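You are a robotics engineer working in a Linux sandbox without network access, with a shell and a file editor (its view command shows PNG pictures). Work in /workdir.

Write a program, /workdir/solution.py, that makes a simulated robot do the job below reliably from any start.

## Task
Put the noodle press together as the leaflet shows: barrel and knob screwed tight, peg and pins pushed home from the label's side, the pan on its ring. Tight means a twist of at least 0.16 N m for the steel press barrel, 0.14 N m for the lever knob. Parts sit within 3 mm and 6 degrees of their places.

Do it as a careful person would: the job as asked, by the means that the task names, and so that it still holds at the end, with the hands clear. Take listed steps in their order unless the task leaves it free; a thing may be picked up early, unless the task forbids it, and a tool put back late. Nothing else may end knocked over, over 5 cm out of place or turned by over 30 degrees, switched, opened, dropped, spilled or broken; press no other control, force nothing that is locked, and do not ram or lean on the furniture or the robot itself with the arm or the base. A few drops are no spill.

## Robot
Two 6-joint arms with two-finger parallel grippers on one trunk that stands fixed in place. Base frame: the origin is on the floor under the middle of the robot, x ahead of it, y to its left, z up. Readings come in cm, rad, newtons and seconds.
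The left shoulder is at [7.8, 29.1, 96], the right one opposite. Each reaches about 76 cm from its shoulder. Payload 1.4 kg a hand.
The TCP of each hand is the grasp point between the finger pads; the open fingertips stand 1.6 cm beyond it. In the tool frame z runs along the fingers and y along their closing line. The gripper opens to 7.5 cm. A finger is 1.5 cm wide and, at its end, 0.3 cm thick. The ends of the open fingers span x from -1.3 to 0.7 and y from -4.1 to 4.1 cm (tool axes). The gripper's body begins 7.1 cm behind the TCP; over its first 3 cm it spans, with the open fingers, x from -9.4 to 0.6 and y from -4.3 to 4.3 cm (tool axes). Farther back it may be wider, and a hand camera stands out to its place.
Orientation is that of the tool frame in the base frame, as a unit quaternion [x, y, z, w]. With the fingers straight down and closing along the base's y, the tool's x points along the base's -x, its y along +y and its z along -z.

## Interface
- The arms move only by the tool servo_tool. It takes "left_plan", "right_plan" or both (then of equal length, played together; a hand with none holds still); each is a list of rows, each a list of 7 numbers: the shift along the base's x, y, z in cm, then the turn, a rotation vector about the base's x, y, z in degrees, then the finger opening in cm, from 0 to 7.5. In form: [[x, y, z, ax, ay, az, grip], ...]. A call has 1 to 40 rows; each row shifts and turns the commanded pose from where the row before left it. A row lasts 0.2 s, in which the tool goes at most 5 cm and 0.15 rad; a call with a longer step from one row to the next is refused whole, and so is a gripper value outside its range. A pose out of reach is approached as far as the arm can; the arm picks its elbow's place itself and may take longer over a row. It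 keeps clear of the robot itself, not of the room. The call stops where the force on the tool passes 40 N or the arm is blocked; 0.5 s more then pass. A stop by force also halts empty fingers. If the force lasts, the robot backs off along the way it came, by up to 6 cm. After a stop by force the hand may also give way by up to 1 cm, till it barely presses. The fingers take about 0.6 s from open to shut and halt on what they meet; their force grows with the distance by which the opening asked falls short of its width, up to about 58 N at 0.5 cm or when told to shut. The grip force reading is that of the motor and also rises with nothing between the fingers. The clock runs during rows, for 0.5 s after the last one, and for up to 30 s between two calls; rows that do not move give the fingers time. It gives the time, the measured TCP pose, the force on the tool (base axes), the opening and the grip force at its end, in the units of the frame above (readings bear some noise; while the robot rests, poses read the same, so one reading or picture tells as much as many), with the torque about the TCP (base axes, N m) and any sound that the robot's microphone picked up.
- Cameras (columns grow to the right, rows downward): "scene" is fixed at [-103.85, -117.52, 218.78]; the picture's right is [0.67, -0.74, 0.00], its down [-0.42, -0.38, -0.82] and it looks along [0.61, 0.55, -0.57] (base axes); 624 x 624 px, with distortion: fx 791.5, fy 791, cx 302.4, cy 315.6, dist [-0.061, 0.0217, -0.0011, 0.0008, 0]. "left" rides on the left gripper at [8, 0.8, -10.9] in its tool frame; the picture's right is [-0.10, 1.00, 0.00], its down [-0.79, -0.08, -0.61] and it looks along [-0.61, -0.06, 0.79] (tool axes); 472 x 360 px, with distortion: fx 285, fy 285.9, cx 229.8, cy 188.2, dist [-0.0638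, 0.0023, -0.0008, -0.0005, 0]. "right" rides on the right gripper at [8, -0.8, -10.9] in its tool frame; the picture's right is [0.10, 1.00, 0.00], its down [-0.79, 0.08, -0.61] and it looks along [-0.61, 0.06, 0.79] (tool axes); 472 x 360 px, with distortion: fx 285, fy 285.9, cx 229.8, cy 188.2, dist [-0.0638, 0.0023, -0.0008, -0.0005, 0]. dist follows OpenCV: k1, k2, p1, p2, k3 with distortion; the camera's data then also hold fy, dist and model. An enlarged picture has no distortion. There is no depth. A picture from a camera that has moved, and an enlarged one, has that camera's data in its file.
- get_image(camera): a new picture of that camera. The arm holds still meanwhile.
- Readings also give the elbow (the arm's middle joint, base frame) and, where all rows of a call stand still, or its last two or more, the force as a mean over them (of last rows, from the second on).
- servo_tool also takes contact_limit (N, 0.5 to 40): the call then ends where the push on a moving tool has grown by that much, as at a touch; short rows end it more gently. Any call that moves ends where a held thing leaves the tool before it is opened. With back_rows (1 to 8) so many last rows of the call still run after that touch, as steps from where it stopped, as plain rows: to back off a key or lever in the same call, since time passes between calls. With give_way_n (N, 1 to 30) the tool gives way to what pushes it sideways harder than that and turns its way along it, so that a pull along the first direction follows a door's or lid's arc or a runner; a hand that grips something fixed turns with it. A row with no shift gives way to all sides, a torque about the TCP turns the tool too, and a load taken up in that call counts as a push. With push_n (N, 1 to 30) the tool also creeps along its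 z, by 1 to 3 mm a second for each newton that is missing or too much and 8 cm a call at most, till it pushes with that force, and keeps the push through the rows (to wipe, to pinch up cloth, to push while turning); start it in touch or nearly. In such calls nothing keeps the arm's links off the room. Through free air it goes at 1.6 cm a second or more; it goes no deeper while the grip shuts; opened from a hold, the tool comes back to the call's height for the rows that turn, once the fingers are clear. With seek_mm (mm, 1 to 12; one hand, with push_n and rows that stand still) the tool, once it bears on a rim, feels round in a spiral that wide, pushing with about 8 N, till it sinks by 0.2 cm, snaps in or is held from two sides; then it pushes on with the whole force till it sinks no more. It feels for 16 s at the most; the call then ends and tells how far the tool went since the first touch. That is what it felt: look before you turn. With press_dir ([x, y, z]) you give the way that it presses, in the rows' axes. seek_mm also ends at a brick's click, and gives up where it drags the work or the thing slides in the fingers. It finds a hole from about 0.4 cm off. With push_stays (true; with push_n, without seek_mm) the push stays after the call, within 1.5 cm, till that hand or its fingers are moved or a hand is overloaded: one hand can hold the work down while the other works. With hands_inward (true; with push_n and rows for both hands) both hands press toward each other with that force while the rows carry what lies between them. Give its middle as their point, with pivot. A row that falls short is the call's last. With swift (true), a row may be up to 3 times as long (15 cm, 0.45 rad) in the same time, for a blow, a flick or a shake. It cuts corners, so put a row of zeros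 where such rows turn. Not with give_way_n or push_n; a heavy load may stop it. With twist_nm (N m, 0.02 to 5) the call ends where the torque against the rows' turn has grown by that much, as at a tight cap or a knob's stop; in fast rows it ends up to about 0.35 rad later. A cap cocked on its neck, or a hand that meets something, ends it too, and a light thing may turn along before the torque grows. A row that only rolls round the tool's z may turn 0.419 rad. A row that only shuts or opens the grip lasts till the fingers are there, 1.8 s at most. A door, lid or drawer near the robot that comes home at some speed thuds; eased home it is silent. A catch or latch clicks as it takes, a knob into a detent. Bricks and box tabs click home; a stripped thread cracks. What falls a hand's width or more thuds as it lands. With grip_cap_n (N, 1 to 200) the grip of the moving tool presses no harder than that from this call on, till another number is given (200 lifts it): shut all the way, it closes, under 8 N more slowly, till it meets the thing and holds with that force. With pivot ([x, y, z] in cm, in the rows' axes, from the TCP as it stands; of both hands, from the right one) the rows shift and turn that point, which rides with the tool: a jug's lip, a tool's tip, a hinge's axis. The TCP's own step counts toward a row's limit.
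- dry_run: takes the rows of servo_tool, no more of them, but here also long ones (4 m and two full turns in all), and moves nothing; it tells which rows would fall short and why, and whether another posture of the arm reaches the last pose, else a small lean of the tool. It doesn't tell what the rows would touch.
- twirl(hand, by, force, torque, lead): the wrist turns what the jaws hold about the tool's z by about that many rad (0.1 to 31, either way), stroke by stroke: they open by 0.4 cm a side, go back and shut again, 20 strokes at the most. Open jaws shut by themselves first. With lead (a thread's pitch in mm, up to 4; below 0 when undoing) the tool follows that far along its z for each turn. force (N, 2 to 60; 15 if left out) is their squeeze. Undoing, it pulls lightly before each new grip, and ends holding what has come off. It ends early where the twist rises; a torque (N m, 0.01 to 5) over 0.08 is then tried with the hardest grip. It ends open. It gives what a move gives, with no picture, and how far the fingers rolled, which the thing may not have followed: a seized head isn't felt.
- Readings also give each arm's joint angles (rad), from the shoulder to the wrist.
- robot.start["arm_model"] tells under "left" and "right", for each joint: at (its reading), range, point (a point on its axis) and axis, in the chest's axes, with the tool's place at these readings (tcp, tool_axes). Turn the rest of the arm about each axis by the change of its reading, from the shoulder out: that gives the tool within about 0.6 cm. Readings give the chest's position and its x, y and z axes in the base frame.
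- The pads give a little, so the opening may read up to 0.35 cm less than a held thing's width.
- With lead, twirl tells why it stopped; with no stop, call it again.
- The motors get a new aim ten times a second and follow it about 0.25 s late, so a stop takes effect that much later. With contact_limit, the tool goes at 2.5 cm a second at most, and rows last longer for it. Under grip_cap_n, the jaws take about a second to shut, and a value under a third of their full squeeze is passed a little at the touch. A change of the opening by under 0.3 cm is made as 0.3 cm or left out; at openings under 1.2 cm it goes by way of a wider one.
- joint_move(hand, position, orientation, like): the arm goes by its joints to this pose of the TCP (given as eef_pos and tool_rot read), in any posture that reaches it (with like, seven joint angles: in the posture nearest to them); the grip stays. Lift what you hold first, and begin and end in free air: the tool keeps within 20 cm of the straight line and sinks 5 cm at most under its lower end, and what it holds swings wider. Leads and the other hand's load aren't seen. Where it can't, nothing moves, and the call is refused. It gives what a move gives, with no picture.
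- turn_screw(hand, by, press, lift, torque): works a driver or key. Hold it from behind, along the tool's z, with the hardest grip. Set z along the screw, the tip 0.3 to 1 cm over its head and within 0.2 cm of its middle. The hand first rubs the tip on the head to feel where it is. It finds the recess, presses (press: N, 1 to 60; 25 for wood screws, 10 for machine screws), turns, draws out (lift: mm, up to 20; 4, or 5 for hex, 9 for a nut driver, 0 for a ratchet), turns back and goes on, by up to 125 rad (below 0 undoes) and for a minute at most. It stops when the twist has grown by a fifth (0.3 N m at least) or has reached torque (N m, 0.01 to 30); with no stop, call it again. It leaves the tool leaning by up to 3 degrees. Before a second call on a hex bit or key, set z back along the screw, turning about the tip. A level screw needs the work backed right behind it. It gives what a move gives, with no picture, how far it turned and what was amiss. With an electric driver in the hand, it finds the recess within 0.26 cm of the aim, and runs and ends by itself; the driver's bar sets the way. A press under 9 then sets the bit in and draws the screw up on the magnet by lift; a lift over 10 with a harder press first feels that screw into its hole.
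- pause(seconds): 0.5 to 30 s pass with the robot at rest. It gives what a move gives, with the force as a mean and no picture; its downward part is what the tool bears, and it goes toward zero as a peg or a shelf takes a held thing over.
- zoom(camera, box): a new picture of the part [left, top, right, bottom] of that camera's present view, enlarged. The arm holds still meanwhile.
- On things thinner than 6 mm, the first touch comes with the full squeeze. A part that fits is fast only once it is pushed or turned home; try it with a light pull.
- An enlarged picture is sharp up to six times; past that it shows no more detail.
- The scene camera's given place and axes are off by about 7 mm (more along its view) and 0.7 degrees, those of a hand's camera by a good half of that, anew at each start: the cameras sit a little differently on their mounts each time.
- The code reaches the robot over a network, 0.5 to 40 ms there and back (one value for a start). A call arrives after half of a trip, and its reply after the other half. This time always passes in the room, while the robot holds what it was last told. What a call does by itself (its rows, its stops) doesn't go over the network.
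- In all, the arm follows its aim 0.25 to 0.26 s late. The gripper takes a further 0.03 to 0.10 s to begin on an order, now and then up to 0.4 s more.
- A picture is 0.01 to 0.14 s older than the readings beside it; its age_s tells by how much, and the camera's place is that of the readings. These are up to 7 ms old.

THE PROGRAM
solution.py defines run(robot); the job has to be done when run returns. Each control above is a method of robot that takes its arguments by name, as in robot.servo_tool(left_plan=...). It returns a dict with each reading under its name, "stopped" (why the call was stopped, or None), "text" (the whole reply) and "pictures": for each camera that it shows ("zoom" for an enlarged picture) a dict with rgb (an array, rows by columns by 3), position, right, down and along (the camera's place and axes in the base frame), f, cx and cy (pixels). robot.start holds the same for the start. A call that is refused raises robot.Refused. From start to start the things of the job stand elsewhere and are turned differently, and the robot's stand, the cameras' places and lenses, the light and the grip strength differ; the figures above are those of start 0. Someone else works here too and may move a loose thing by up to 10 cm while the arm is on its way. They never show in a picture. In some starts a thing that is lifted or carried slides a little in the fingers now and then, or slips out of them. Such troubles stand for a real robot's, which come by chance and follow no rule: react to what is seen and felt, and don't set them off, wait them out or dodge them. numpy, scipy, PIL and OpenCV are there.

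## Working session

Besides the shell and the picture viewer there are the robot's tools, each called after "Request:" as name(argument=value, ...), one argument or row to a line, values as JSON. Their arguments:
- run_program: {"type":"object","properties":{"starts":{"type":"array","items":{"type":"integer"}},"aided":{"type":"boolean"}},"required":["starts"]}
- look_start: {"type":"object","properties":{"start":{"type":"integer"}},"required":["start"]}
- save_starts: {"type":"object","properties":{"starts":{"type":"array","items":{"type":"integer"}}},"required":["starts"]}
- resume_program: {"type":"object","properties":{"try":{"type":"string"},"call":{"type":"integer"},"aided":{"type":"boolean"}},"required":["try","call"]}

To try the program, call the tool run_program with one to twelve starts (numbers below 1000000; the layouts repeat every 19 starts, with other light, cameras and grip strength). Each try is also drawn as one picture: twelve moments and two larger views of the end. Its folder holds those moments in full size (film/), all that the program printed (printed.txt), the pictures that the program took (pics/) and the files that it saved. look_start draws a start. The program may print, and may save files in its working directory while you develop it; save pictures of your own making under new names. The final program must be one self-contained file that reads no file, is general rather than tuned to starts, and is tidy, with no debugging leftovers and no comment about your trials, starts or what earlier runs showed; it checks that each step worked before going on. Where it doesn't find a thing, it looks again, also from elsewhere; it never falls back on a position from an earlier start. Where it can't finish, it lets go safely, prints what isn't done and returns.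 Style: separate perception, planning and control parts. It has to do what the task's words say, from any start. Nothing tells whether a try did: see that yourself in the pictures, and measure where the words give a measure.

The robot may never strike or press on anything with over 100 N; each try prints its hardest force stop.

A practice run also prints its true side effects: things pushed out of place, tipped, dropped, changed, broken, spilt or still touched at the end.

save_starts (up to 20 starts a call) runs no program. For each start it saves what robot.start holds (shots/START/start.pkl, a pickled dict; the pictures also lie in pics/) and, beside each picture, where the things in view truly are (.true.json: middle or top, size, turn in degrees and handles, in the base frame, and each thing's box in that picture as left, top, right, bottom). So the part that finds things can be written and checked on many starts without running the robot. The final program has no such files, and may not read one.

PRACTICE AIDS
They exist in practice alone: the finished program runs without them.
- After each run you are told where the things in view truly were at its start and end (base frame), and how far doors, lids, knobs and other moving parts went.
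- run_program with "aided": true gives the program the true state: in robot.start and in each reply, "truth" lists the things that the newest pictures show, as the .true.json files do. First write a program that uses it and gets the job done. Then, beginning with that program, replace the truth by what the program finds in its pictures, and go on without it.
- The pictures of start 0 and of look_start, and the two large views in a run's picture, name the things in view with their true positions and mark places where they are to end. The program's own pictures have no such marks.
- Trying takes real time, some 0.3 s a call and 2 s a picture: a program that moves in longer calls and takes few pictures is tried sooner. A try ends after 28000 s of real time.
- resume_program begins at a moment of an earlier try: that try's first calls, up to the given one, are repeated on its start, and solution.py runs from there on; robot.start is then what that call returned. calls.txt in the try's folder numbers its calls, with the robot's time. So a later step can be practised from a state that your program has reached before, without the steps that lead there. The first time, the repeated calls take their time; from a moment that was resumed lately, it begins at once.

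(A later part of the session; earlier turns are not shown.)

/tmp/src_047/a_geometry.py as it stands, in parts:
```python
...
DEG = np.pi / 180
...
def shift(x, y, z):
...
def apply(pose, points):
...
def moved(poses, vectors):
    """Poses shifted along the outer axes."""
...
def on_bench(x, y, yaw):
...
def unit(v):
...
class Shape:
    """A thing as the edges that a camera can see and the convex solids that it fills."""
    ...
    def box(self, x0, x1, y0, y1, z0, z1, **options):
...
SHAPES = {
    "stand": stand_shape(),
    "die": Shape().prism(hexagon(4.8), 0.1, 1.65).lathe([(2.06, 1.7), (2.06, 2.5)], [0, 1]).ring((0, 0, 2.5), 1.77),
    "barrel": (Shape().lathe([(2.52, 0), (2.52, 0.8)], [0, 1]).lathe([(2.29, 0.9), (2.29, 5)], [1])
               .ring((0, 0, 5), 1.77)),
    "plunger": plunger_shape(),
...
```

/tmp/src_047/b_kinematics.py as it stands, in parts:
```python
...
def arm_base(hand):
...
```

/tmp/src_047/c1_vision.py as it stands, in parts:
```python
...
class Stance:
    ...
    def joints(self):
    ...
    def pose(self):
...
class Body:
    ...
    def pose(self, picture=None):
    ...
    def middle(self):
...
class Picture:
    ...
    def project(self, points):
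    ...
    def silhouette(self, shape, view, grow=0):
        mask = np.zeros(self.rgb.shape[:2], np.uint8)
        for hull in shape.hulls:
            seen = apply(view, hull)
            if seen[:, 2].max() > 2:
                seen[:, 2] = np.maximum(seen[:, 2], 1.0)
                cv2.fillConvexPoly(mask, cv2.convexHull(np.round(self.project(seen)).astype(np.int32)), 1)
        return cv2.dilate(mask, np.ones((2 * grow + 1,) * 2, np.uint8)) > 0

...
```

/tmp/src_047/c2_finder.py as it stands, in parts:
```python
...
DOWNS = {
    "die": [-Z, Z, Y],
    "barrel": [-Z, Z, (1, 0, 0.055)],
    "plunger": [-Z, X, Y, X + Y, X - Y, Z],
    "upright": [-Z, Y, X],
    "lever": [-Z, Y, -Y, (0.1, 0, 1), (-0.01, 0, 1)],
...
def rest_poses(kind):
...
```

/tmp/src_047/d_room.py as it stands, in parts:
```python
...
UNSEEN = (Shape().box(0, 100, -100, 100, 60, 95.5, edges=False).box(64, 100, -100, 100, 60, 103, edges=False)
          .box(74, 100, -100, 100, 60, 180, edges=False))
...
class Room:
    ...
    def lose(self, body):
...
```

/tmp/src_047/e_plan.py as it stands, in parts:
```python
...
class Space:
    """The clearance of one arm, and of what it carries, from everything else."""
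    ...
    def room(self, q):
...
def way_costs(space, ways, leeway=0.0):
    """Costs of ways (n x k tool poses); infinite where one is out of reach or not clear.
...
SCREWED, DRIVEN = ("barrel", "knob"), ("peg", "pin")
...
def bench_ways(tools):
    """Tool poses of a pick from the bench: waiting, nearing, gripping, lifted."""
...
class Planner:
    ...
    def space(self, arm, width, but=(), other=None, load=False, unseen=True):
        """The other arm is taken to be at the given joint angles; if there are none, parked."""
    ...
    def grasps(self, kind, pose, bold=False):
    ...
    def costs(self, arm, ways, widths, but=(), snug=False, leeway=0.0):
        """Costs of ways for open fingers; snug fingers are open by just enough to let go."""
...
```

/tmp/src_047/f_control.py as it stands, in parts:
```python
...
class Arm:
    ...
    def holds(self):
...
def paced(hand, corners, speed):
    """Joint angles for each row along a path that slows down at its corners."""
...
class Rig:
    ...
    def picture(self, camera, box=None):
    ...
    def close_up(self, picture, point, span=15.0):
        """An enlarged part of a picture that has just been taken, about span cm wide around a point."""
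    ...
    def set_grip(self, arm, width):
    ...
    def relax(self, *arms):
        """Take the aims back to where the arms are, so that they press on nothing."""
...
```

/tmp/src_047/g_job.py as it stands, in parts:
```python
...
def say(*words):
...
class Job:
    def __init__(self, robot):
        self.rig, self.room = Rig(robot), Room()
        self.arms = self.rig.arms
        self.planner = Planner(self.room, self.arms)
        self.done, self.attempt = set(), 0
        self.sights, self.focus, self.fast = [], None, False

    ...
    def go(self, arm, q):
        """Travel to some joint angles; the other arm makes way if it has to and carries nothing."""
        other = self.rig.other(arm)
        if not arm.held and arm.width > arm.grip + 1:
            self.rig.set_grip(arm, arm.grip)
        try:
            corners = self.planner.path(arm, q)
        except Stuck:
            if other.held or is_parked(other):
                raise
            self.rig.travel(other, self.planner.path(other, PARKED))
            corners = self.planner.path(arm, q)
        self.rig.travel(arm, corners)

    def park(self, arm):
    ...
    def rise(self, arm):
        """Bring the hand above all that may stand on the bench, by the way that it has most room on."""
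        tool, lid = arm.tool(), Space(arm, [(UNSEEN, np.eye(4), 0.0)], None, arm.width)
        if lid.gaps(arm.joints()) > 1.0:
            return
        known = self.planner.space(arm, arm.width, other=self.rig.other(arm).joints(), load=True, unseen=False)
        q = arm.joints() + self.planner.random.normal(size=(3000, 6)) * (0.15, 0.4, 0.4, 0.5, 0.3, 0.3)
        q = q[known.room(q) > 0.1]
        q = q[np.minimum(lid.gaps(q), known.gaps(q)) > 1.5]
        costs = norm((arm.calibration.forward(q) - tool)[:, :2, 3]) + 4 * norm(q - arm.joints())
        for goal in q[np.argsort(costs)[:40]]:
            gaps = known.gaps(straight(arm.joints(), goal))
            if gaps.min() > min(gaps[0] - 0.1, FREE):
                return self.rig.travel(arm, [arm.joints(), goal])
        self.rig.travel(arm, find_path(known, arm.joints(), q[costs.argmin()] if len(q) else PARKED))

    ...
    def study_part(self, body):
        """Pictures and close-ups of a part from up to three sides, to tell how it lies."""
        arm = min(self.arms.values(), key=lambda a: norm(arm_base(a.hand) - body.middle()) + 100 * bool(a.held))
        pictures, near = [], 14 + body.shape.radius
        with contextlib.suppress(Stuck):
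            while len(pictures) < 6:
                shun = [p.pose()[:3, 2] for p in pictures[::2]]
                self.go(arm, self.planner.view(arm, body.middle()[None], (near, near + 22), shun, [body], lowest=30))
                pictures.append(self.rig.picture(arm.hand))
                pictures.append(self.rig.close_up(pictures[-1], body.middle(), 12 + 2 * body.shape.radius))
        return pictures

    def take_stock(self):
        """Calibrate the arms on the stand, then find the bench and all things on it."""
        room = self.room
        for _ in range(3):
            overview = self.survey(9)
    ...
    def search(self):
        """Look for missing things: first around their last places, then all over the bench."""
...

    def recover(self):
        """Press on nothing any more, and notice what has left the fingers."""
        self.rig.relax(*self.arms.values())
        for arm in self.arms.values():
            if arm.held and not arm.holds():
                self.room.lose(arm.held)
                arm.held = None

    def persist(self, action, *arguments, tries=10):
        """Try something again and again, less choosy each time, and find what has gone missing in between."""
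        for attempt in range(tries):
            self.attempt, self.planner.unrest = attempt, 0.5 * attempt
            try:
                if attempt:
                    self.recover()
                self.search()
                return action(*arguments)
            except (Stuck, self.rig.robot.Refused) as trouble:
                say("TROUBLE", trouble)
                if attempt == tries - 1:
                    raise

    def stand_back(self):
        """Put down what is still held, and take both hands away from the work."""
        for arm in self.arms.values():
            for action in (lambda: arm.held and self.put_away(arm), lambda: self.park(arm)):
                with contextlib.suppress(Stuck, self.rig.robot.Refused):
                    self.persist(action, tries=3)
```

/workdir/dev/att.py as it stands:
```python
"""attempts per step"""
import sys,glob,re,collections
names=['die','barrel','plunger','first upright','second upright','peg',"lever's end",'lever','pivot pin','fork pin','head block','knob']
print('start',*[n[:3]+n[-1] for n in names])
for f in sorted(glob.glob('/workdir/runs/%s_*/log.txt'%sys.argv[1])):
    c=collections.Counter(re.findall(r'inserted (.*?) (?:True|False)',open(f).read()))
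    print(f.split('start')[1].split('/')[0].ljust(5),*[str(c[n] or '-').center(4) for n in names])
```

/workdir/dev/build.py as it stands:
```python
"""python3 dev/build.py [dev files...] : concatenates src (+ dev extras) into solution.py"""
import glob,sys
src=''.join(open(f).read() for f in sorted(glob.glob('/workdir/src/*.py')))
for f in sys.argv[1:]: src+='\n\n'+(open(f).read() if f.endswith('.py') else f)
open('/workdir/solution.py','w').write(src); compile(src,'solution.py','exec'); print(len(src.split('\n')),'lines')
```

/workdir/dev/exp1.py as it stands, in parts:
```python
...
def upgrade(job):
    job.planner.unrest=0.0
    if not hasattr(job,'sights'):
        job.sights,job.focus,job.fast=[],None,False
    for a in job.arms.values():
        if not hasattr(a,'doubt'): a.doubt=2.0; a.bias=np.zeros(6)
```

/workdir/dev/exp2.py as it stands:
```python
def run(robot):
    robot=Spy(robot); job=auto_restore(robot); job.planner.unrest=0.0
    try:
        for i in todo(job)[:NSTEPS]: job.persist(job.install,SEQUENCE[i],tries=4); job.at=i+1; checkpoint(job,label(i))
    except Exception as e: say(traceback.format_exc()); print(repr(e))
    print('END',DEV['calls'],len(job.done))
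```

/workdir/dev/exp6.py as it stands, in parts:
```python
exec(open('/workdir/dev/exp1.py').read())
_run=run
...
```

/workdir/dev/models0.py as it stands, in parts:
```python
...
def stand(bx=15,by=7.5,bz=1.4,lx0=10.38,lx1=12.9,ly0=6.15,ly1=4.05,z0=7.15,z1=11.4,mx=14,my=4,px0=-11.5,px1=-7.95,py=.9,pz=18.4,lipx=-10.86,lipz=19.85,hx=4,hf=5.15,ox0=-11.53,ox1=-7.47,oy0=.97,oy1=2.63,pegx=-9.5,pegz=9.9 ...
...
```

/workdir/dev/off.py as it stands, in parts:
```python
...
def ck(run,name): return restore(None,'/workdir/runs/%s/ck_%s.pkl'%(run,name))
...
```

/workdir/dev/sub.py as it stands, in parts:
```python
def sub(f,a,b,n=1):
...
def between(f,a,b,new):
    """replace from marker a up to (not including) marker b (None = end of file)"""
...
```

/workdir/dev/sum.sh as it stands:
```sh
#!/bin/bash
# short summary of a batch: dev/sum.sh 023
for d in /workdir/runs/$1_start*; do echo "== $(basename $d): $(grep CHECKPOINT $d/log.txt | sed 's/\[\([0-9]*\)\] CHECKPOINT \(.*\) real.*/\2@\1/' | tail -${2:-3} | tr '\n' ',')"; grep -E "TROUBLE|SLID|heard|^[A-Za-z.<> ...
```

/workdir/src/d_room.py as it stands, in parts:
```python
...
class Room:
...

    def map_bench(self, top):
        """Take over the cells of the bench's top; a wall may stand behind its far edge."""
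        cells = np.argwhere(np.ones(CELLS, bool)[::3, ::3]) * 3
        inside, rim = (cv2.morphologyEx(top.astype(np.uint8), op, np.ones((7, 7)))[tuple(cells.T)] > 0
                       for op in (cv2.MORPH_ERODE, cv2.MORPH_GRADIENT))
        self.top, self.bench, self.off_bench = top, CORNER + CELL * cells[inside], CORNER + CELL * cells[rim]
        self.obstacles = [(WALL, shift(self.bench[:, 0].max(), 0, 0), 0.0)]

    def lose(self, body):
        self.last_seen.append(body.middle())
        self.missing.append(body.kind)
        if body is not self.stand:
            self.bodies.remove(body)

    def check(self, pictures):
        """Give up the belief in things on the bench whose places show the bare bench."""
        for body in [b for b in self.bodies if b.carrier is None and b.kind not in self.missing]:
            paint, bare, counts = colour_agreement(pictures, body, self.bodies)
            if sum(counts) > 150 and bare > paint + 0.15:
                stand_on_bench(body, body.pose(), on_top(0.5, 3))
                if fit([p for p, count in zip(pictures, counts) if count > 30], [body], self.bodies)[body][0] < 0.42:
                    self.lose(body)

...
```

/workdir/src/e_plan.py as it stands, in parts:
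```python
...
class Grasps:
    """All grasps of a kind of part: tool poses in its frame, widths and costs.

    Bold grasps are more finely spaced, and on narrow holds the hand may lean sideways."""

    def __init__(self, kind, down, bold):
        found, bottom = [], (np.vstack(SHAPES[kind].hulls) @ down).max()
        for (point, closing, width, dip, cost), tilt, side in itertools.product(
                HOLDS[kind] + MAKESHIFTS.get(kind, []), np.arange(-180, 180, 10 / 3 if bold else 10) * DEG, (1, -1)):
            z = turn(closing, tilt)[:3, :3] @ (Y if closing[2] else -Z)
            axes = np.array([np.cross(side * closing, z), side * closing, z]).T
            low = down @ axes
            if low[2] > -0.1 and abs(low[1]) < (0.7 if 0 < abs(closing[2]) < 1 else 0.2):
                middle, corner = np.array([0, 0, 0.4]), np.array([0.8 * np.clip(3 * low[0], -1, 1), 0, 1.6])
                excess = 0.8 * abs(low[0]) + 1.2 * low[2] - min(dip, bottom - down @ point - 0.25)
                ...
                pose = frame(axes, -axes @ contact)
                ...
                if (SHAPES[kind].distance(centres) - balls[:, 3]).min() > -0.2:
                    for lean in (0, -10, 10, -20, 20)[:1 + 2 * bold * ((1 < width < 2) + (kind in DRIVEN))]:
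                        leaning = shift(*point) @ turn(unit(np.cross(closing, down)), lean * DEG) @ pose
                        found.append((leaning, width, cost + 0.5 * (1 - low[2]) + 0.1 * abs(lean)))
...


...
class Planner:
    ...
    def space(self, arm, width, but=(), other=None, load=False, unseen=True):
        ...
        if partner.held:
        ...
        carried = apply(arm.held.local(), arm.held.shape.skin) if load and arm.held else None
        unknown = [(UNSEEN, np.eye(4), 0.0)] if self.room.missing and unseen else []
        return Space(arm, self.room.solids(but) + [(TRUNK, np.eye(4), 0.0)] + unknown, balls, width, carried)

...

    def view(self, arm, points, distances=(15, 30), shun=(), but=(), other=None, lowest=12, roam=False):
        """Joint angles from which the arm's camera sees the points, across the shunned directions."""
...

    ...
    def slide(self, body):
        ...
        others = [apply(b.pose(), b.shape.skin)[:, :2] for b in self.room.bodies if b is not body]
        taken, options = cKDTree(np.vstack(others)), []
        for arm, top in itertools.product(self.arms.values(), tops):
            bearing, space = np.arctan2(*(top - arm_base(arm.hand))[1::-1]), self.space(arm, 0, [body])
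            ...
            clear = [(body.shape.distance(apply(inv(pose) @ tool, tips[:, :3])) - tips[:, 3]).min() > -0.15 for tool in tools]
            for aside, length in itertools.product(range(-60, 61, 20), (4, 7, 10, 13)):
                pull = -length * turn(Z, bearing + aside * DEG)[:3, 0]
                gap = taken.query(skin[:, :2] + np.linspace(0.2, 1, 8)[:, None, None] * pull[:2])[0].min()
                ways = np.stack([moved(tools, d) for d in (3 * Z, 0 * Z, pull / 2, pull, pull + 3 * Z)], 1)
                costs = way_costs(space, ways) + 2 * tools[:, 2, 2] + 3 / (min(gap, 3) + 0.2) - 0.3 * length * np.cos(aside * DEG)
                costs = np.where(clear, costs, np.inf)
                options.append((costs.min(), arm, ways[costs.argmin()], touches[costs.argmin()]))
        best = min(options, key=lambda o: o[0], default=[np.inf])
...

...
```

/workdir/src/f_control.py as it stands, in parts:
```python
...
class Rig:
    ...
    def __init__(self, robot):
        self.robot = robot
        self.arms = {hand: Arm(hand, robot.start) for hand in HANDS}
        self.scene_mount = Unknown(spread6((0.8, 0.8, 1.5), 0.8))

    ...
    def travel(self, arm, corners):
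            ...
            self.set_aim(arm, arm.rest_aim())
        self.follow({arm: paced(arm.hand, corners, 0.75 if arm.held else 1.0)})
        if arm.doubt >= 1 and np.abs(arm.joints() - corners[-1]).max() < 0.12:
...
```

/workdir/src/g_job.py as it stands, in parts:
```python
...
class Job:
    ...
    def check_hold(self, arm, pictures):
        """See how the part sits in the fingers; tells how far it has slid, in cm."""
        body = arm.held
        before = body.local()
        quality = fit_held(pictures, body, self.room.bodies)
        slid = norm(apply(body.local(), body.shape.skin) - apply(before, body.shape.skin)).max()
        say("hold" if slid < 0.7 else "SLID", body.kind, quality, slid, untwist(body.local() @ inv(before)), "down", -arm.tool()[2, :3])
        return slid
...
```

View /tmp/v.png

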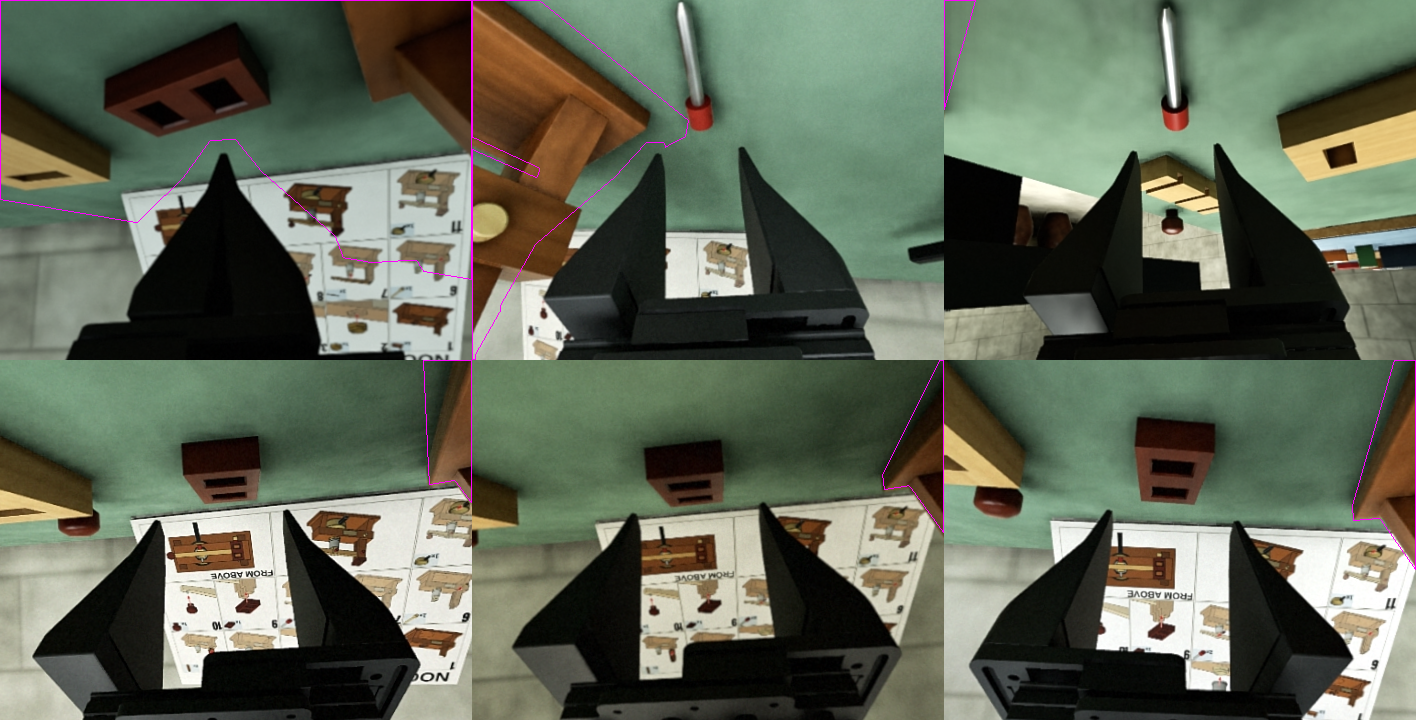

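```bash
cd /workdir && sed -n '/    def project/,/    def silhouette/p' src/c1_vision.py | head -30; cat > /tmp/e9.py <<'E'
exec(open('/workdir/dev/sub.py').read())
sub('c1','''                seen[:, 2] = np.maximum(seen[:, 2], 1.0)
                cv2.fillConvexPoly(mask, cv2.convexHull(np.round(self.project(seen)).astype(np.int32)), 1)
''','''                ahead, behind = seen[seen[:, 2] > 1], seen[seen[:, 2] <= 1, None]
                cuts = behind + (ahead - behind) * (1 - behind[..., 2:]) / (ahead - behind)[..., 2:]
                pixels = self.project(np.vstack([ahead, *cuts]))
                cv2.fillConvexPoly(mask, cv2.convexHull(np.round(pixels).astype(np.int32)), 1)
''')
sub('d_','''WALL = ''','''UNSEEN_PRESS = Shape().box(-23, 6, -15, 15, 0, 26, edges=False)
WALL = ''')
sub('d_','''    def map_bench(self''','''    def unknown(self):
        """The solids that missing things may lie within."""
        found = [(UNSEEN, np.eye(4), 0.0)] if self.missing else []
        if "stand" in self.missing and self.seated:
            found.append((UNSEEN_PRESS, self.stand.pose(), 0.0))
        return found

    def map_bench(self''')
sub('d_','''        self.last_seen.append(body.middle())
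        self.missing.append(body.kind)
        if body is not self.stand:
            self.bodies.remove(body)
''','''        if body is not self.stand:
            self.bodies.remove(body)
        elif "stand" in self.missing:
            return
        self.last_seen.append(body.middle())
        self.missing.append(body.kind)
''')
sub('d_','''            if sum(counts) > 150 and bare > paint + 0.15:
''','''            if body is self.stand and sum(counts) > 12000 and bare > 0.15:
                self.lose(body)
            elif sum(counts) > 150 and bare > paint + 0.15:
''')
sub('e_','''        unknown = [(UNSEEN, np.eye(4), 0.0)] if self.room.missing and unseen else []
''','''        unknown = self.room.unknown() if unseen else []
''')
sub('e_','''    def view(self, arm, points''','''    def can_shut(self, arm, width):
        """Whether the fingers meet nothing as they close to some width."""
        gaps = [self.space(arm, w, unseen=False).gaps(arm.joints()) for w in np.linspace(arm.width, width, 5)]
        return min(gaps) > min(gaps[0] - 0.05, 0.8)

    def view(self, arm, points''')
sub('g_','''        if not arm.held and arm.width > arm.grip + 1:
            self.rig.set_grip(arm, arm.grip)
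''','''        if not arm.held and arm.width > arm.grip + 0.5:
            wanted, arm.grip = arm.grip, arm.width
            if not self.planner.can_shut(arm, wanted):
                say("cannot shut", arm.hand)
                self.park(arm)
            self.rig.set_grip(arm, wanted)
''')
sub('g_','''Space(arm, [(UNSEEN, np.eye(4), 0.0)], None, arm.width)''','''Space(arm, self.room.unknown(), None, arm.width)''')
sub('g_','''        with contextlib.suppress(Stuck):
            while len(pictures) < 6:
                shun = [p.pose()[:3, 2] for p in pictures[::2]]
                self.go(arm, self.planner.view(arm, body.middle()[None], (near, near + 22), shun, [body], lowest=30))
                pictures.append(self.rig.picture(arm.hand))
                pictures.append(self.rig.close_up(pictures[-1], body.middle(), 12 + 2 * body.shape.radius))
''','''        while len(pictures) < 6:
            shun = [p.pose()[:3, 2] for p in pictures[::2]]
            try:
                self.go(arm, self.planner.view(arm, body.middle()[None], (near, near + 22), shun, [body], lowest=30))
            except Halted:
                raise
            except Stuck:
                break
            pictures.append(self.rig.picture(arm.hand))
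            pictures.append(self.rig.close_up(pictures[-1], body.middle(), 12 + 2 * body.shape.radius))
''')
sub('g_','''    def recover(self):
        """Press on nothing any more, and notice what has left the fingers."""
        self.rig.relax(*self.arms.values())
        for arm in self.arms.values():
            if arm.held and not arm.holds():
                self.room.lose(arm.held)
                arm.held = None
''','''    def recover(self, trouble):
        """Press on nothing any more, and notice what has left the fingers. Any other halt may have shifted the stand."""
        self.rig.relax(*self.arms.values())
        emptied = [arm for arm in self.arms.values() if arm.held and not arm.holds()]
        for arm in emptied:
            self.room.lose(arm.held)
            arm.held = None
        if isinstance(trouble, Halted) and not emptied and self.room.stand:
            self.room.lose(self.room.stand)
''')
between('g_','''        """Try something again and again''','''    def stand_back''','''        """Try something again and again, slower and less choosy, and find what has gone missing in between."""
        for attempt in range(tries):
            self.attempt, self.planner.unrest, self.rig.speed = attempt, 0.5 * attempt, 0.6 if attempt else 1.0
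            try:
                if self.trouble:
                    self.recover()
                self.search()
                return action(*arguments)
            except (Stuck, self.rig.robot.Refused) as trouble:
                say("TROUBLE", trouble)
                self.trouble = trouble
        raise self.trouble

''')
sub('g_','def recover(self, trouble):','def recover(self):')
sub('g_','''        if isinstance(trouble, Halted) and not emptied and self.room.stand:
            self.room.lose(self.room.stand)
''','''        if isinstance(self.trouble, Halted) and not emptied and self.room.stand:
            self.room.lose(self.room.stand)
        self.trouble = None
''')
sub('g_','self.done, self.attempt = set(), 0','self.done, self.attempt, self.trouble = set(), 0, None')
sub('f_','''        self.robot = robot
''','''        self.robot, self.speed = robot, 1.0
''')
sub('f_','paced(arm.hand, corners, 0.75 if arm.held else 1.0)','paced(arm.hand, corners, min(self.speed, 0.75 if arm.held else 1.0))')
E
python3 /tmp/e9.py; sed -n '/    def recover/,$p' src/g_job.py; cat dev/sub.py; grep -n "def restore" -A22 dev/hooks.py | cut -c1-200
```

```text
    def project(self, points):
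        return points[..., :2] / np.maximum(points[..., 2:], 1e-3) * self.focal + self.centre

    def tones(self):
        """Brightness and two colour differences; colour counts more, as shadows leave it alone."""
        if self._tones is None:
            mix = np.array([[0.33, 0.34, 0.33], [1.1, -1.1, 0], [-0.35, -0.35, 0.7]], np.float32)
            self._tones = cv2.GaussianBlur(cv2.transform(self.rgb.astype(np.float32), mix), (0, 0), 0.8)
        return self._tones

    def paints(self):
        """How much each pixel looks like each paint, judged against the bench's green."""
        if self._paints is None:
            logs = np.log(cv2.GaussianBlur(self.rgb.astype(np.float32), (0, 0), 0.9) + 8)
            chroma, light = logs[..., ::2] - logs[..., 1:2], logs.mean(-1)
            greenish = (chroma[..., 0] < -0.09) & (chroma[..., 1] < -0.02) & (light > 3.9)
            bench = np.median(chroma[greenish], 0) if greenish.sum() > 3000 else np.float32([-0.21, -0.21])
            a, b = np.moveaxis(chroma - bench - 0.21, -1, 0)
            hue, depth = np.arctan2(b, a) / np.float32(DEG), np.hypot(a, b)
            paints = {name: np.clip((depth - least) / 0.07, 0, 1) * np.exp(-0.5 * (wrap(hue - mean, 360) / spread) ** 4)
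                      for name, (mean, spread, least) in HUES.items()}
            paints["grey"] = np.clip((0.17 - depth) / 0.07, 0, 1)
            usual = cv2.blur(paints["green"] * light, (61, 61)) / (cv2.blur(paints["green"], (61, 61)) + 1e-4)
            odd = np.clip((np.abs(light - usual) - 0.12) / 0.4, 0, 1)
            paints["steel"] = np.maximum(np.minimum(paints["green"] + paints["grey"], 1) * odd, 0.7 * paints["grey"])
            self._paints = {name: (255 * np.clip(p, 0, 1)).astype(np.uint8) for name, p in paints.items()}
        return self._paints

    def silhouette(self, shape, view, grow=0):
    def recover(self):
        """Press on nothing any more, and notice what has left the fingers. Any other halt may have shifted the stand."""
        self.rig.relax(*self.arms.values())
        emptied = [arm for arm in self.arms.values() if arm.held and not arm.holds()]
        for arm in emptied:
            self.room.lose(arm.held)
            arm.held = None
        if isinstance(self.trouble, Halted) and not emptied and self.room.stand:
            self.room.lose(self.room.stand)
        self.trouble = None

    def persist(self, action, *arguments, tries=10):
        """Try something again and again, slower and less choosy, and find what has gone missing in between."""
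        for attempt in range(tries):
            self.attempt, self.planner.unrest, self.rig.speed = attempt, 0.5 * attempt, 0.6 if attempt else 1.0
            try:
                if self.trouble:
                    self.recover()
                self.search()
                return action(*arguments)
            except (Stuck, self.rig.robot.Refused) as trouble:
                say("TROUBLE", trouble)
                self.trouble = trouble
        raise self.trouble

    def stand_back(self):
        """Put down what is still held, and take both hands away from the work."""
        for arm in self.arms.values():
            for action in (lambda: arm.held and self.put_away(arm), lambda: self.park(arm)):
                with contextlib.suppress(Stuck, self.rig.robot.Refused):
                    self.persist(action, tries=3)
def sub(f,a,b,n=1):
    f=f if '/' in f else __import__('glob').glob('/workdir/src/%s*'%f)[0]
    s=open(f).read(); assert s.count(a)>=1,(f,a)
    if n==1: assert s.count(a)==1,(f,a,s.count(a))
    open(f,'w').write(s.replace(a,b))
def between(f,a,b,new):
    """replace from marker a up to (not including) marker b (None = end of file)"""
    f=f if '/' in f else __import__('glob').glob('/workdir/src/%s*'%f)[0]
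    s=open(f).read(); assert s.count(a)==1,(f,a,s.count(a)); i=s.index(a); j=len(s) if b is None else s.index(b,i+1)
    open(f,'w').write(s[:i]+new+s[j:])
60:def restore(robot,path):
61-    class U(pickle.Unpickler):
62-        def persistent_load(s,p): return robot if p=='robot' else globals()[p[6:]] if p[0]=='c' else SHAPES[p[6:]]
63-    DEV['calls'],job=U(open(path,'rb')).load(); return job
64-def snap(job,name,cams=('left','right')):
65-    ims=[job.rig.picture(c) for c in cams]
66-    cv2.imwrite('snap_%04d_%s.jpg'%(DEV['calls'],name.replace(' ','_')),np.hstack([p.rgb for p in ims])[...,::-1],[1,92])
67-def in_stand(job,v): return job.room.stand.pose()[:3,:3].T@v
68-def log_push(job,arm,goal,inward,depths,tip=np.zeros(3)):
69-    for d in depths:
70-        job.rig.glide(arm,moved(goal,d*inward),pace=0.4,free=False)
71-        e=pose_error(goal,arm.tool(),tip); say('aim %+.1f'%d,'at',in_stand(job,e[:3]),'deg',in_stand(job,e[3:])/DEG,'F',in_stand(job,arm.force),'w',arm.width)
72-
73-_play=Rig.play
74-def _logged(s,aims,*a,**k):
75-    pre={m:(m.aim.copy(),m.read.copy(),m.bias.copy(),m.friction.copy()) for m in aims}
76-    try: return _play(s,aims,*a,**k)
77-    finally:
78-        with open('moves.pkl','ab') as f:
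79-            for m,(a0,r0,b,fr) in pre.items(): pickle.dump(dict(call=DEV['calls'],hand=m.hand,who=[x.name for x in traceback.extract_stack()[-5:-1]],aim0=a0,read0=r0,aims=np.array(aims[m]),read=m.r
80-Rig.play=_logged
81-
82-def auto_restore(robot):
```

```bash
cd /workdir && cat > /tmp/e10.py <<'E'
exec(open('/workdir/dev/sub.py').read())
between('g_','''        for arm in self.arms.values():
            for action in (lambda''',None,'''        for action, arm in itertools.product((self.put_away, self.park), self.arms.values()):
            for _ in range(2):
                with contextlib.suppress(Stuck, self.rig.robot.Refused):
                    self.persist(action, arm, tries=2)
                    break
                self.room.missing.clear()
''')
sub('g_','''        body = arm.held
        for rest in rest_poses(body.kind):
''','''        body = arm.held
        if body is None:
            return
        for rest in rest_poses(body.kind):
''')
sub('/workdir/dev/exp1.py','''    job.planner.unrest=0.0
''','''    job.planner.unrest=0.0; job.trouble=None; job.rig.speed=1.0
''')
E
python3 /tmp/e10.py; grep -n "upgrade" dev/exp2.py | head -3; cat > /tmp/t5.py <<'E'
exec(open('/workdir/dev/off.py').read())
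job=ck('047_start116','plunger'); pl=job.planner; a=job.arms['left']
job.room.bodies=[]; job.room.obstacles=[]
base=arm_base('left')
for kind in ('upright','lever','head','plunger','barrel','die','knob','pin','peg'):
  for k,rest in enumerate(rest_poses(kind)):
    out=[]
    for yaw in range(0,360,30):
        best=0
        for r in range(44,76,2):
            P=on_bench(base[0]+r,base[1],yaw*DEG)@shift(*-apply(rest,SHAPES[kind].middle)[:2],0)@rest
            g=pl.grasps(kind,P,True)
            if len(g.poses) and np.isfinite(pl.costs(a,bench_ways(P@g.poses),g.widths,leeway=.35)).any(): best=r
        out.append(best)
    print(kind,np.round(DOWNS[kind][k],1) if kind in DOWNS else '',out)
E
python3 /tmp/t5.py 2>&1 | tail -40 | cut -c1-200
```

```text
upright [-0. -0. -1.] [74, 74, 74, 74, 74, 74, 74, 74, 74, 74, 74, 74]
upright [0. 1. 0.] [52, 60, 70, 74, 70, 60, 52, 60, 70, 74, 70, 60]
upright [1. 0. 0.] [74, 74, 64, 56, 64, 74, 74, 74, 66, 56, 64, 72]
lever [-0. -0. -1.] [74, 72, 64, 56, 64, 72, 72, 72, 64, 56, 64, 72]
lever [0. 1. 0.] [74, 72, 60, 52, 60, 68, 70, 68, 60, 52, 60, 72]
lever [-0. -1. -0.] [74, 72, 60, 52, 60, 68, 70, 68, 60, 52, 60, 72]
lever [0.1 0.  1. ] [72, 72, 64, 56, 64, 74, 74, 74, 64, 56, 64, 72]
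lever [-0.  0.  1.] [72, 70, 64, 56, 64, 72, 74, 72, 64, 56, 64, 70]
head [-0. -0. -1.] [70, 68, 68, 70, 68, 68, 70, 68, 68, 70, 68, 68]
head [1. 0. 0.] [56, 64, 72, 74, 72, 64, 56, 64, 72, 74, 72, 64]
head [0. 1. 0.] [74, 74, 72, 74, 72, 72, 74, 74, 72, 74, 72, 72]
plunger [-0. -0. -1.] [74, 72, 72, 72, 72, 72, 74, 72, 72, 72, 72, 72]
plunger [1. 0. 0.] [72, 68, 60, 52, 60, 68, 72, 70, 60, 52, 60, 68]
plunger [0. 1. 0.] [52, 60, 66, 68, 66, 60, 52, 60, 68, 72, 68, 60]
plunger [1. 1. 0.] [66, 54, 54, 64, 68, 68, 64, 54, 54, 66, 72, 72]
plunger [ 1. -1.  0.] [66, 72, 72, 66, 54, 54, 64, 68, 68, 64, 54, 54]
plunger [0. 0. 1.] [74, 74, 74, 74, 74, 74, 74, 74, 74, 74, 74, 74]
barrel [-0. -0. -1.] [72, 72, 72, 72, 72, 72, 72, 72, 72, 72, 72, 72]
barrel [0. 0. 1.] [68, 68, 68, 68, 68, 68, 68, 68, 68, 68, 68, 68]
barrel [1.  0.  0.1] [70, 66, 60, 52, 60, 68, 70, 68, 60, 52, 60, 66]
die [-0. -0. -1.] [70, 68, 70, 68, 70, 68, 70, 68, 70, 68, 70, 68]
die [0. 0. 1.] [70, 68, 70, 68, 70, 68, 70, 68, 70, 68, 70, 68]
die [0. 1. 0.] [72, 70, 66, 68, 66, 70, 72, 70, 68, 70, 68, 70]
knob [-0. -0. -1.] [70, 70, 70, 70, 70, 70, 70, 70, 70, 70, 70, 70]
knob [1. 0. 0.] [68, 66, 60, 52, 60, 66, 68, 66, 60, 52, 60, 66]
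knob [ 1.   0.  -0.4] [68, 66, 60, 52, 60, 68, 70, 68, 60, 52, 60, 66]
knob [0.8 0.  1. ] [68, 66, 60, 58, 66, 68, 68, 68, 66, 58, 60, 66]
knob [0. 0. 1.] [68, 68, 68, 68, 68, 68, 68, 68, 68, 68, 68, 68]
pin [ 0.   0.1 -1. ] [60, 66, 70, 70, 70, 66, 60, 66, 72, 72, 72, 66]
pin [-0. -1. -0.] [56, 64, 72, 72, 72, 64, 56, 64, 72, 72, 72, 64]
peg [ 0.  0. -1.] [60, 64, 68, 68, 68, 64, 60, 64, 72, 74, 72, 64]
peg [-0. -1. -0.] [56, 64, 72, 72, 72, 64, 56, 64, 72, 72, 72, 64]
```

```bash
cd /workdir && cat > /tmp/e11.py <<'E'
exec(open('/workdir/dev/sub.py').read())
sub('e_','''                    for lean in (0, -10, 10, -20, 20)[:1 + 2 * bold * ((1 < width < 2) + (kind in DRIVEN))]:
''','''                    leans = int(1 < width < 2 or down[2] > -0.5) + (kind in DRIVEN)
                    for lean in (0, -10, 10, -20, 20)[:1 + 2 * bold * leans]:
''')
sub('e_','and on narrow holds the hand may lean sideways','and on narrow holds and upset parts the hand may lean sideways')
sub('e_','''        taken, options = cKDTree(np.vstack(others)), []
''','''        taken, grasps, options = cKDTree(np.vstack(others)), self.grasps(body.kind, pose, bold=True), []
''')
sub('e_','''            for aside, length in itertools.product(range(-60, 61, 20), (4, 7, 10, 13)):
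''','''            for aside, length in itertools.product(range(-75, 76, 25), (4, 7, 10, 13, 17)):
''')
sub('e_','''                costs = way_costs(space, ways) + 2 * tools[:, 2, 2] + 3 / (min(gap, 3) + 0.2) - 0.3 * length * np.cos(aside * DEG)
                costs = np.where(clear, costs, np.inf)
''','''                gain = 0.3 * min(length * np.cos(aside * DEG), 13) - 0.02 * length
                gain += 4 * np.isfinite(self.costs(arm, bench_ways(moved(pose, 0.8 * pull) @ grasps.poses), grasps.widths, [body])).any()
                costs = way_costs(space, ways) + 2 * tools[:, 2, 2] + 3 / (min(gap, 3) + 0.2) - gain
''')
sub('e_','''            for aside, length in itertools.product(range(-75''','''            tools, touches = tools[clear], touches[clear]
            for aside, length in itertools.product(range(-75''')
sub('e_','''(4, 7, 10, 13, 17)):''','''(4, 7, 10, 13, 17) * any(clear)):''')
E
python3 /tmp/e11.py; python3 /tmp/t2.py 2>&1 | tail -18 | cut -c1-300
```

```text
None [66.5 32.9 74.9]
0 111 [np.int64(0), np.int64(0)] [np.int64(0), np.int64(0)] 0.003368377685546875
0.35 987 [np.int64(0), np.int64(0)] [np.int64(0), np.int64(0)] 0.012992620468139648
0.7 987 [np.int64(0), np.int64(0)] [np.int64(0), np.int64(0)] 0.011370182037353516
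[]
left [66.75 27.85 77.36] [62.94 44.41 77.36] 13.748625040054321
(60.92, 36.87, -2.81) [63.7 28.8 74.9]
0 111 [np.int64(0), np.int64(0)] [np.int64(0), np.int64(0)] 0.002862691879272461
0.35 987 [np.int64(23), np.int64(0)] [np.int64(39), np.int64(0)] 0.02132892608642578
0.7 987 [np.int64(57), np.int64(0)] [np.int64(89), np.int64(0)] 0.041129350662231445
[]
left [65.73 21.8  77.36] [61.91 20.62 77.36] 18.597466468811035
(67.04, 36.55, 2.92) [65.2 28.3 74.9]
0 111 [np.int64(0), np.int64(0)] [np.int64(0), np.int64(0)] 0.002960681915283203
0.35 987 [np.int64(0), np.int64(0)] [np.int64(0), np.int64(0)] 0.009485960006713867
0.7 987 [np.int64(0), np.int64(0)] [np.int64(0), np.int64(0)] 0.009264707565307617
[]
left [63.88 23.04 77.51] [61.39 39.86 77.51] 17.67981791496277
```

```bash
cd /workdir && cat > /tmp/e12.py <<'E'
exec(open('/workdir/dev/sub.py').read())
sub('e_','''13) - 0.02 * length
''','''13) - 0.02 * length - 0.3 * max((body.middle() - top) @ unit(pull), 0)
''')
E
python3 /tmp/e12.py; python3 /tmp/t2.py 2>&1 | grep left | cut -c1-300; cat dev/exp2.py; python3 dev/build.py dev/hooks.py dev/exp2.py "NSTEPS=3"
```

```text
left [67.07 25.48 77.36] [62.19 20.47 77.36] 15.552185297012329
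left [65.73 21.8  77.36] [62.76 19.11 77.36] 19.101040840148926
left [65.98 33.6  77.36] [61.87 45.93 77.36] 17.707759618759155
def run(robot):
    robot=Spy(robot); job=auto_restore(robot); job.planner.unrest=0.0
    try:
        for i in todo(job)[:NSTEPS]: job.persist(job.install,SEQUENCE[i],tries=4); job.at=i+1; checkpoint(job,label(i))
    except Exception as e: say(traceback.format_exc()); print(repr(e))
    print('END',DEV['calls'],len(job.done))
3235 lines
```

```bash
cd /workdir && sed -n '82,110p' dev/hooks.py | cut -c1-300; sed -i 's/job.planner.unrest=0.0$/job.planner.unrest=0.0; job.trouble=None; job.rig.speed=1.0/; s/tries=4/tries=10/' dev/exp2.py; python3 dev/build.py dev/hooks.py dev/exp2.py "NSTEPS=2"
```

```text
def auto_restore(robot):
    """the checkpoint whose arms stand most as robot.start has them"""
    best=[]
    for f in sorted(glob.glob('/workdir/runs/*/ck_*.pkl'),reverse=True):
        if f.split('/')[3]<'039': break
        try: job=restore(robot,f)
        except Exception as e: say(f,repr(e)); continue
        best.append((max(norm(job.arms[h].tool_read[:3,3]-robot.start[h+'_eef_pos']) for h in HANDS),f))
        if best[-1][0]<0.03: break
    d,f=min(best); print('resumed',f,d); job=restore(robot,f); say('resumed',f,d); DEV['last']=robot.start
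    assert d<1.0
    job.rig.note(robot.start); return job

def truth_log(job,kinds,cam='scene'):
    job.rig.robot.get_image(camera=cam); T=DEV['last'].get('truth') or []
    T=T['things'] if isinstance(T,dict) else T
    st=[t for t in T if KIND.get(t['name'])=='stand']
    if not st: return say('truth: no stand',[t['name'] for t in T])
    S=true_pose(st[0]); out=[]
    for t in T:
        if KIND.get(t['name']) in kinds:
            P=inv(S)@true_pose(t)
            if norm(P[:2,3])<25: out+=[KIND[t['name']],P[:3,3],'yaw %.0f tilt %s'%(yaw_of(P)/DEG,t.get('tilt'))]
    say('TRUTH stand',st[0]['centre'],st[0]['yaw'],st[0].get('tilt'),*out)

NSTEPS=1
def todo(job):
    for a in job.arms.values(): a.trail=getattr(a,'trail',[])
    if isinstance(job.done,list):
3235 lines
```

Request:
resume_program(
  try="047_start116",
  call=424,
)

```text
start 116: the program ran to its end; ended at 1307 s after 241 calls; force stops 0; side effects: none; picture: runs/048_start116/film.png
truly, at the start (base frame, cm): noodle press stand middle [55.0, 10.3, 83.9], turned 77.0 degrees; brass noodle die middle [32.2, 25.0, 75.2], turned 68.0 degrees; forked plunger middle [30.9, 52.9, 79.0], turned 44.0 degrees; press upright middle [32.6, 5.9, 82.5], turned -73.0 degrees; press upright middle [46.2, -36.0, 82.5], turned 36.0 degrees; head block middle [61.0, -27.3, 74.9], turned -173.0 degrees; press lever middle [25.9, 15.4, 75.3], turned -88.0 degrees; long wooden peg middle [41.1, -16.1, 74.6], turned -170.0 degrees; red-headed steel pin middle [32.6, -17.0, 75.6], turned -72.0 degrees; red-headed steel pin middle [50.1, -24.4, 74.6], turned -1.0 degrees; small noodle pan middle [51.7, 45.6, 76.0], turned -160.0 degrees; steel press barrel middle [33.2, 42.6, 76.5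], turned -13.0 degrees; lever knob middle [61.9, -13.1, 75.7], turned 88.0 degrees; pin rest middle [33.1, -16.8, 75.0], turned -72.0 degrees; slotted block middle [52.0, -12.0, 75.3], turned -90.0 degrees
truly, at the end (base frame, cm): noodle press stand middle [40.7, 22.6, 83.9], turned -157.0 degrees; brass noodle die middle [37.0, 21.1, 85.9], turned -38.0 degrees; forked plunger middle [37.1, 21.1, 90.0], turned 23.0 degrees; press upright middle [50.2, 24.7, 91.0], turned -157.0 degrees; press upright middle [48.8, 28.0, 91.0], turned 23.0 degrees; head block middle [61.0, -27.3, 74.9], turned -173.0 degrees; press lever middle [43.5, 62.8, 75.3], turned -31.0 degrees; long wooden peg middle [41.1, -16.1, 74.6], turned -170.0 degrees; red-headed steel pin middle [32.6, -17.0, 75.6], turned -72.0 degrees; red-headed steel pin middle [50.1, -24.4, 74.6], turned -1.0 degrees; small noodle pan middle [51.3, 45.6, 76.0], turned -161.0 degrees; steel press barrel middle [37.0, 21.1, 89.0], turned 86.0 degrees; lever knob middle [61.9, -13.1, 75.7], turned 88.0 degrees; slotted block middle [52.0, -12.0, 75.3], turned -90.0 degrees; pin rest middle [33.1, -16.8, 75.0], turned -72.0 degrees; noodle press leaflet middle [81.3, 5.9, 87.3], turned -91.0 degrees
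resumed /workdir/runs/047_start116/ck_plunger.pkl 0.04582575694955703
END 665 5
```

```bash
cd /workdir; grep -E "TROUBLE|CHECK|pull|relay|handover|cannot|fetch|SLID|found|grip|hold" runs/048_start116/log.txt | cut -c1-170; bash dev/sum.sh 047 1 14 130 | grep -v "^$" | head -70; python3 dev/att.py 047; grep -h " paint " runs/047_*/log.txt | awk '{print $3,$4,$5,$6}' | sort -k2 -n | head -12
```

```text
[431] pull upright left [-0.31 -0.   -0.45] [ 4.9 -1.3  9.3]
[432] pull upright left [ 0.17  0.28 -0.41] [ 7.4 -1.2  2.8]
[435] TROUBLE the upright is not where it was
[465] found [('pan', array([52.78, 42.46, -2.8 ]), np.float64(1.0)), ('upright', array([72.55, 34.57,  2.59]), np.float64(-0.0))]
[465] relay upright left [48.    5.    2.79] 4.96 0.35
[473] grip upright left 3.99 [-0.05  0.08 -0.26  0.01 -0.    0.  ]
[476] TROUBLE stopped in row 1 (left hand): the held thing left the tool; the commanded pose is now the measured one
[510] found [('pan', array([52.78, 42.46, -2.8 ]), np.float64(1.0)), ('upright', array([51.7 ,  6.07,  0.13]), np.float64(0.11))]
[510] handover upright right [33.63 -1.24 99.67] [array([ 0.  ,  0.87,  0.5 ,  0.  , -1.1 ,  2.85]), array([ 0. ,  0. , -1. ,  0. ,  0. , 14.4])]
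[522] grip upright right 3.95 [ 0.09  0.05  0.24  0.   -0.01 -0.  ]
[527] SLID upright 0.85 1.68 [-0.06  0.02 -0.18 -0.   -0.12 -0.  ] down [-0.67 -0.42  0.61]
[530] hold upright 0.77 0.31 [-0.02  0.03  0.02 -0.01 -0.02 -0.01] down [-0.67 -0.43  0.61]
[534] grip upright left 1.55 [ 0.04  0.07 -0.15  0.01  0.01  0.01]
[541] hold upright 0.78 0.2 [ 0.07 -0.01 -0.12 -0.    0.01  0.  ] down [-0. -0.  1.]
[548] fetch first upright left 1.59 [-0.64  0.   -0.77] eye 90
[558] grip upright left 1.57 [-0.04  0.05 -0.12  0.01  0.    0.  ]
[567] hold upright 0.76 0.49 [-0.19 -0.02  0.42  0.01  0.    0.02] down [ 0.64 -0.03  0.77]
[599] CHECKPOINT first upright real 997 s
[599] relay upright right [46.5   5.    0.42] 3.57 0.0
[606] grip upright right 1.55 [-0.1   0.11 -0.06 -0.    0.    0.01]
[609] hold upright 0.79 0.24 [ 0.02  0.03 -0.13 -0.01 -0.01 -0.01] down [0.49 0.   0.87]
[615] fetch second upright left 1.82 [ 0.5   0.   -0.87] eye 90
[621] grip upright left 1.51 [-0.03  0.02 -0.1   0.    0.    0.  ]
[630] hold upright 0.69 0.19 [-0.03  0.   -0.03 -0.01  0.    0.01] down [0.5  0.03 0.87]
[665] CHECKPOINT second upright real 1097 s
== 047_start105: pan@1258,
[84] SLID lever 0.86 1.78 [-0.23 -0.    0.42 -0.01  0.08 -0.  ] down [-0.5   0.    0.87]
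[717] SLID lever 0.64 1.08 [-0.15  0.02  0.36 -0.    0.05 -0.  ] down [0.75 0.01 0.66]
[788] SLID pin 0.56 0.74 [ 0.26  0.08 -0.26 -0.    0.06 -0.  ] down [-0.18  0.86  0.48]
[1038] TROUBLE the knob sits badly in the fingers
<run_path>.Stuck: no view for the left camera
== 047_start106: pan@1179,
[843] TROUBLE the pivot pin is off its seat
<run_path>.Stuck: no view for the left camera
== 047_start107: pan@1272,
[412] TROUBLE out of the left arm's reach
[532] TROUBLE the lever is not where it was
[649] SLID pin 0.83 0.9 [-0.41 -0.03  0.31  0.    0.08  0.01] down [-0.25 -0.    0.97]
[668] SLID pin 0.58 0.78 [ 0.18  0.04 -0.28  0.    0.06 -0.01] down [-0.32  0.87  0.38]
[736] SLID pin 0.77 0.85 [-0.41  0.06  0.39 -0.    0.07 -0.  ] down [0.11 0.   0.99]
[753] TROUBLE stopped in row 6 (left hand): the held thing left the tool; the commanded pose is now the measured one
[785] TROUBLE the stand is not where it was
[881] TROUBLE the fork pin is off its seat
[1186] TROUBLE the pivot pin is off its seat
== 047_start108: pan@1052,
[98] SLID peg 0.79 0.86 [-0.17  0.01  0.22 -0.    0.07  0.01] down [-0.22 -0.02  0.98]
[123] TROUBLE the stand is not where it was
[608] TROUBLE the pin has moved
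[619] SLID pin 0.67 1.2 [-0.5  -0.08  0.71  0.01  0.13 -0.  ] down [ 0.71 -0.    0.7 ]
== 047_start109: pan@1215,
[160] TROUBLE the stand is not where it was
[773] SLID pin 0.81 0.94 [-0.37  0.06  0.5  -0.    0.05 -0.01] down [-0.25 -0.    0.97]
[1115] TROUBLE the pivot pin is off its seat
<run_path>.Stuck: no view for the left camera
== 047_start110: pan@1048,
[580] SLID pin 0.62 0.7 [ 0.12  0.03 -0.37 -0.    0.05 -0.  ] down [-0.17  0.85  0.49]
[1014] SLID pan 0.76 0.89 [-0.04  0.01 -0.08  0.   -0.07  0.  ] down [-0.51 -0.01  0.86]
<run_path>.Stuck: no view for the left camera
== 047_start111: pan@1234,
[678] TROUBLE missed the pin
[717] TROUBLE missed the pin
[1181] SLID pan 0.54 1.33 [-0.77  0.13 -0.28 -0.08  0.02  0.07] down [0.66 0.   0.75]
== 047_start112: pan@1153,
[92] TROUBLE the barrel is not where it was
[121] TROUBLE the die is not where it was
== 047_start113: pan@1042,
[124] TROUBLE the stand is not where it was
[1019] SLID pan 0.59 0.74 [-0.04  0.03 -0.11  0.01  0.07  0.  ] down [0.64 0.01 0.77]
<run_path>.Stuck: no view for the left camera
== 047_start114: pan@1101,
[111] SLID peg 0.81 0.87 [-0.44  0.02  0.3  -0.    0.05  0.02] down [-0.22  0.    0.98]
[159] TROUBLE out of the left arm's reach
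[465] SLID peg 0.69 1.35 [-0.53 -0.03  1.06  0.01 -0.02 -0.01] down [-0.44  0.49  0.75]
[471] SLID peg 0.8 1.1 [ 0.41  0.02 -0.85 -0.    0.02 -0.  ] down [-0.44  0.5   0.75]
[871] SLID knob 0.76 0.87 [-0.82 -0.07  0.22  0.03  0.01 -0.01] down [ 0.5  -0.    0.87]
[1078] SLID pan 0.68 0.73 [-0.08 -0.    0.66 -0.01  0.01 -0.01] down [-0.65  0.    0.76]
<run_path>.Stuck: no view for the left camera
== 047_start115: pan@1226,
[663] TROUBLE the pin has moved
[675] SLID pin 0.82 0.85 [-0.44  0.02  0.58  0.   -0.07  0.01] down [ 0.59 -0.    0.81]
[766] TROUBLE the pin has moved
== 047_start116: first upright@560,
[80] TROUBLE stopped in row 6 (left hand): the held thing left the tool; the commanded pose is now the measured one
[131] TROUBLE stopped in row 32 (left hand): the held thing left the tool; the commanded pose is now the measured one
[435] TROUBLE the upright is not where it was
[471] TROUBLE the upright is not where it was
[515] SLID upright 0.8 2.01 [ 0.26  0.03  0.09 -0.01 -0.15 -0.01] down [ 0.5  -0.    0.87]
[562] TROUBLE stopped in row 10 (left hand): the held thing left the tool; the commanded pose is now the measured one
[575] TROUBLE the upright is not where it was
[598] TROUBLE stopped in row 23 (left hand): the force on the tool passed its limit at 111 N (the readings are from after the stop
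[602] TROUBLE the left arm has not arrived
[605] TROUBLE the left arm has not arrived
[608] TROUBLE the left arm has not arrived
[611] TROUBLE the left arm has not arrived
[614] TROUBLE the left arm has not arrived
start diee barl plur firt sect pegg levd levr pivn forn heak knob
105    1    1    1    1    1    8    1    1    1    1    1    1  
106    1    1    1    4    1    1    1    1    2    1    1    1  
107    1    1    1    1    1    1    1    1    2    2    1    1  
108    1    1    1    1    1    3    1    1    1    1    1    1  
109    1    1    1    1    3    1    1    1    2    1    1    1  
110    1    1    1    1    1    1    1    1    1    1    1    1  
111    1    1    1    1    1    1    1    1    1    3    1    1  
112    1    1    1    1    1    1    1    1    1    1    1    1  
113    1    1    1    1    1    1    1    1    1    1    1    1  
114    1    1    1    2    1    1    1    1    2    1    1    1  
115    1    1    4    1    1    1    1    1    1    1    1    2  
116    1    1    1    1    -    -    -    -    -    -    -    -  
head 0.0 0 0.72
upright 0.0 0 0.65
die 0.22 3822 0.02
barrel 0.32 7332 0.61
barrel 0.33 7244 0.68
lever 0.34 6958 0.29
stand 0.45 12848 0.22
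lever 0.47 7424 0.81
barrel 0.48 6232 0.67
lever 0.48 6993 0.75
lever 0.48 7399 0.85
lever 0.49 8348 0.85
```

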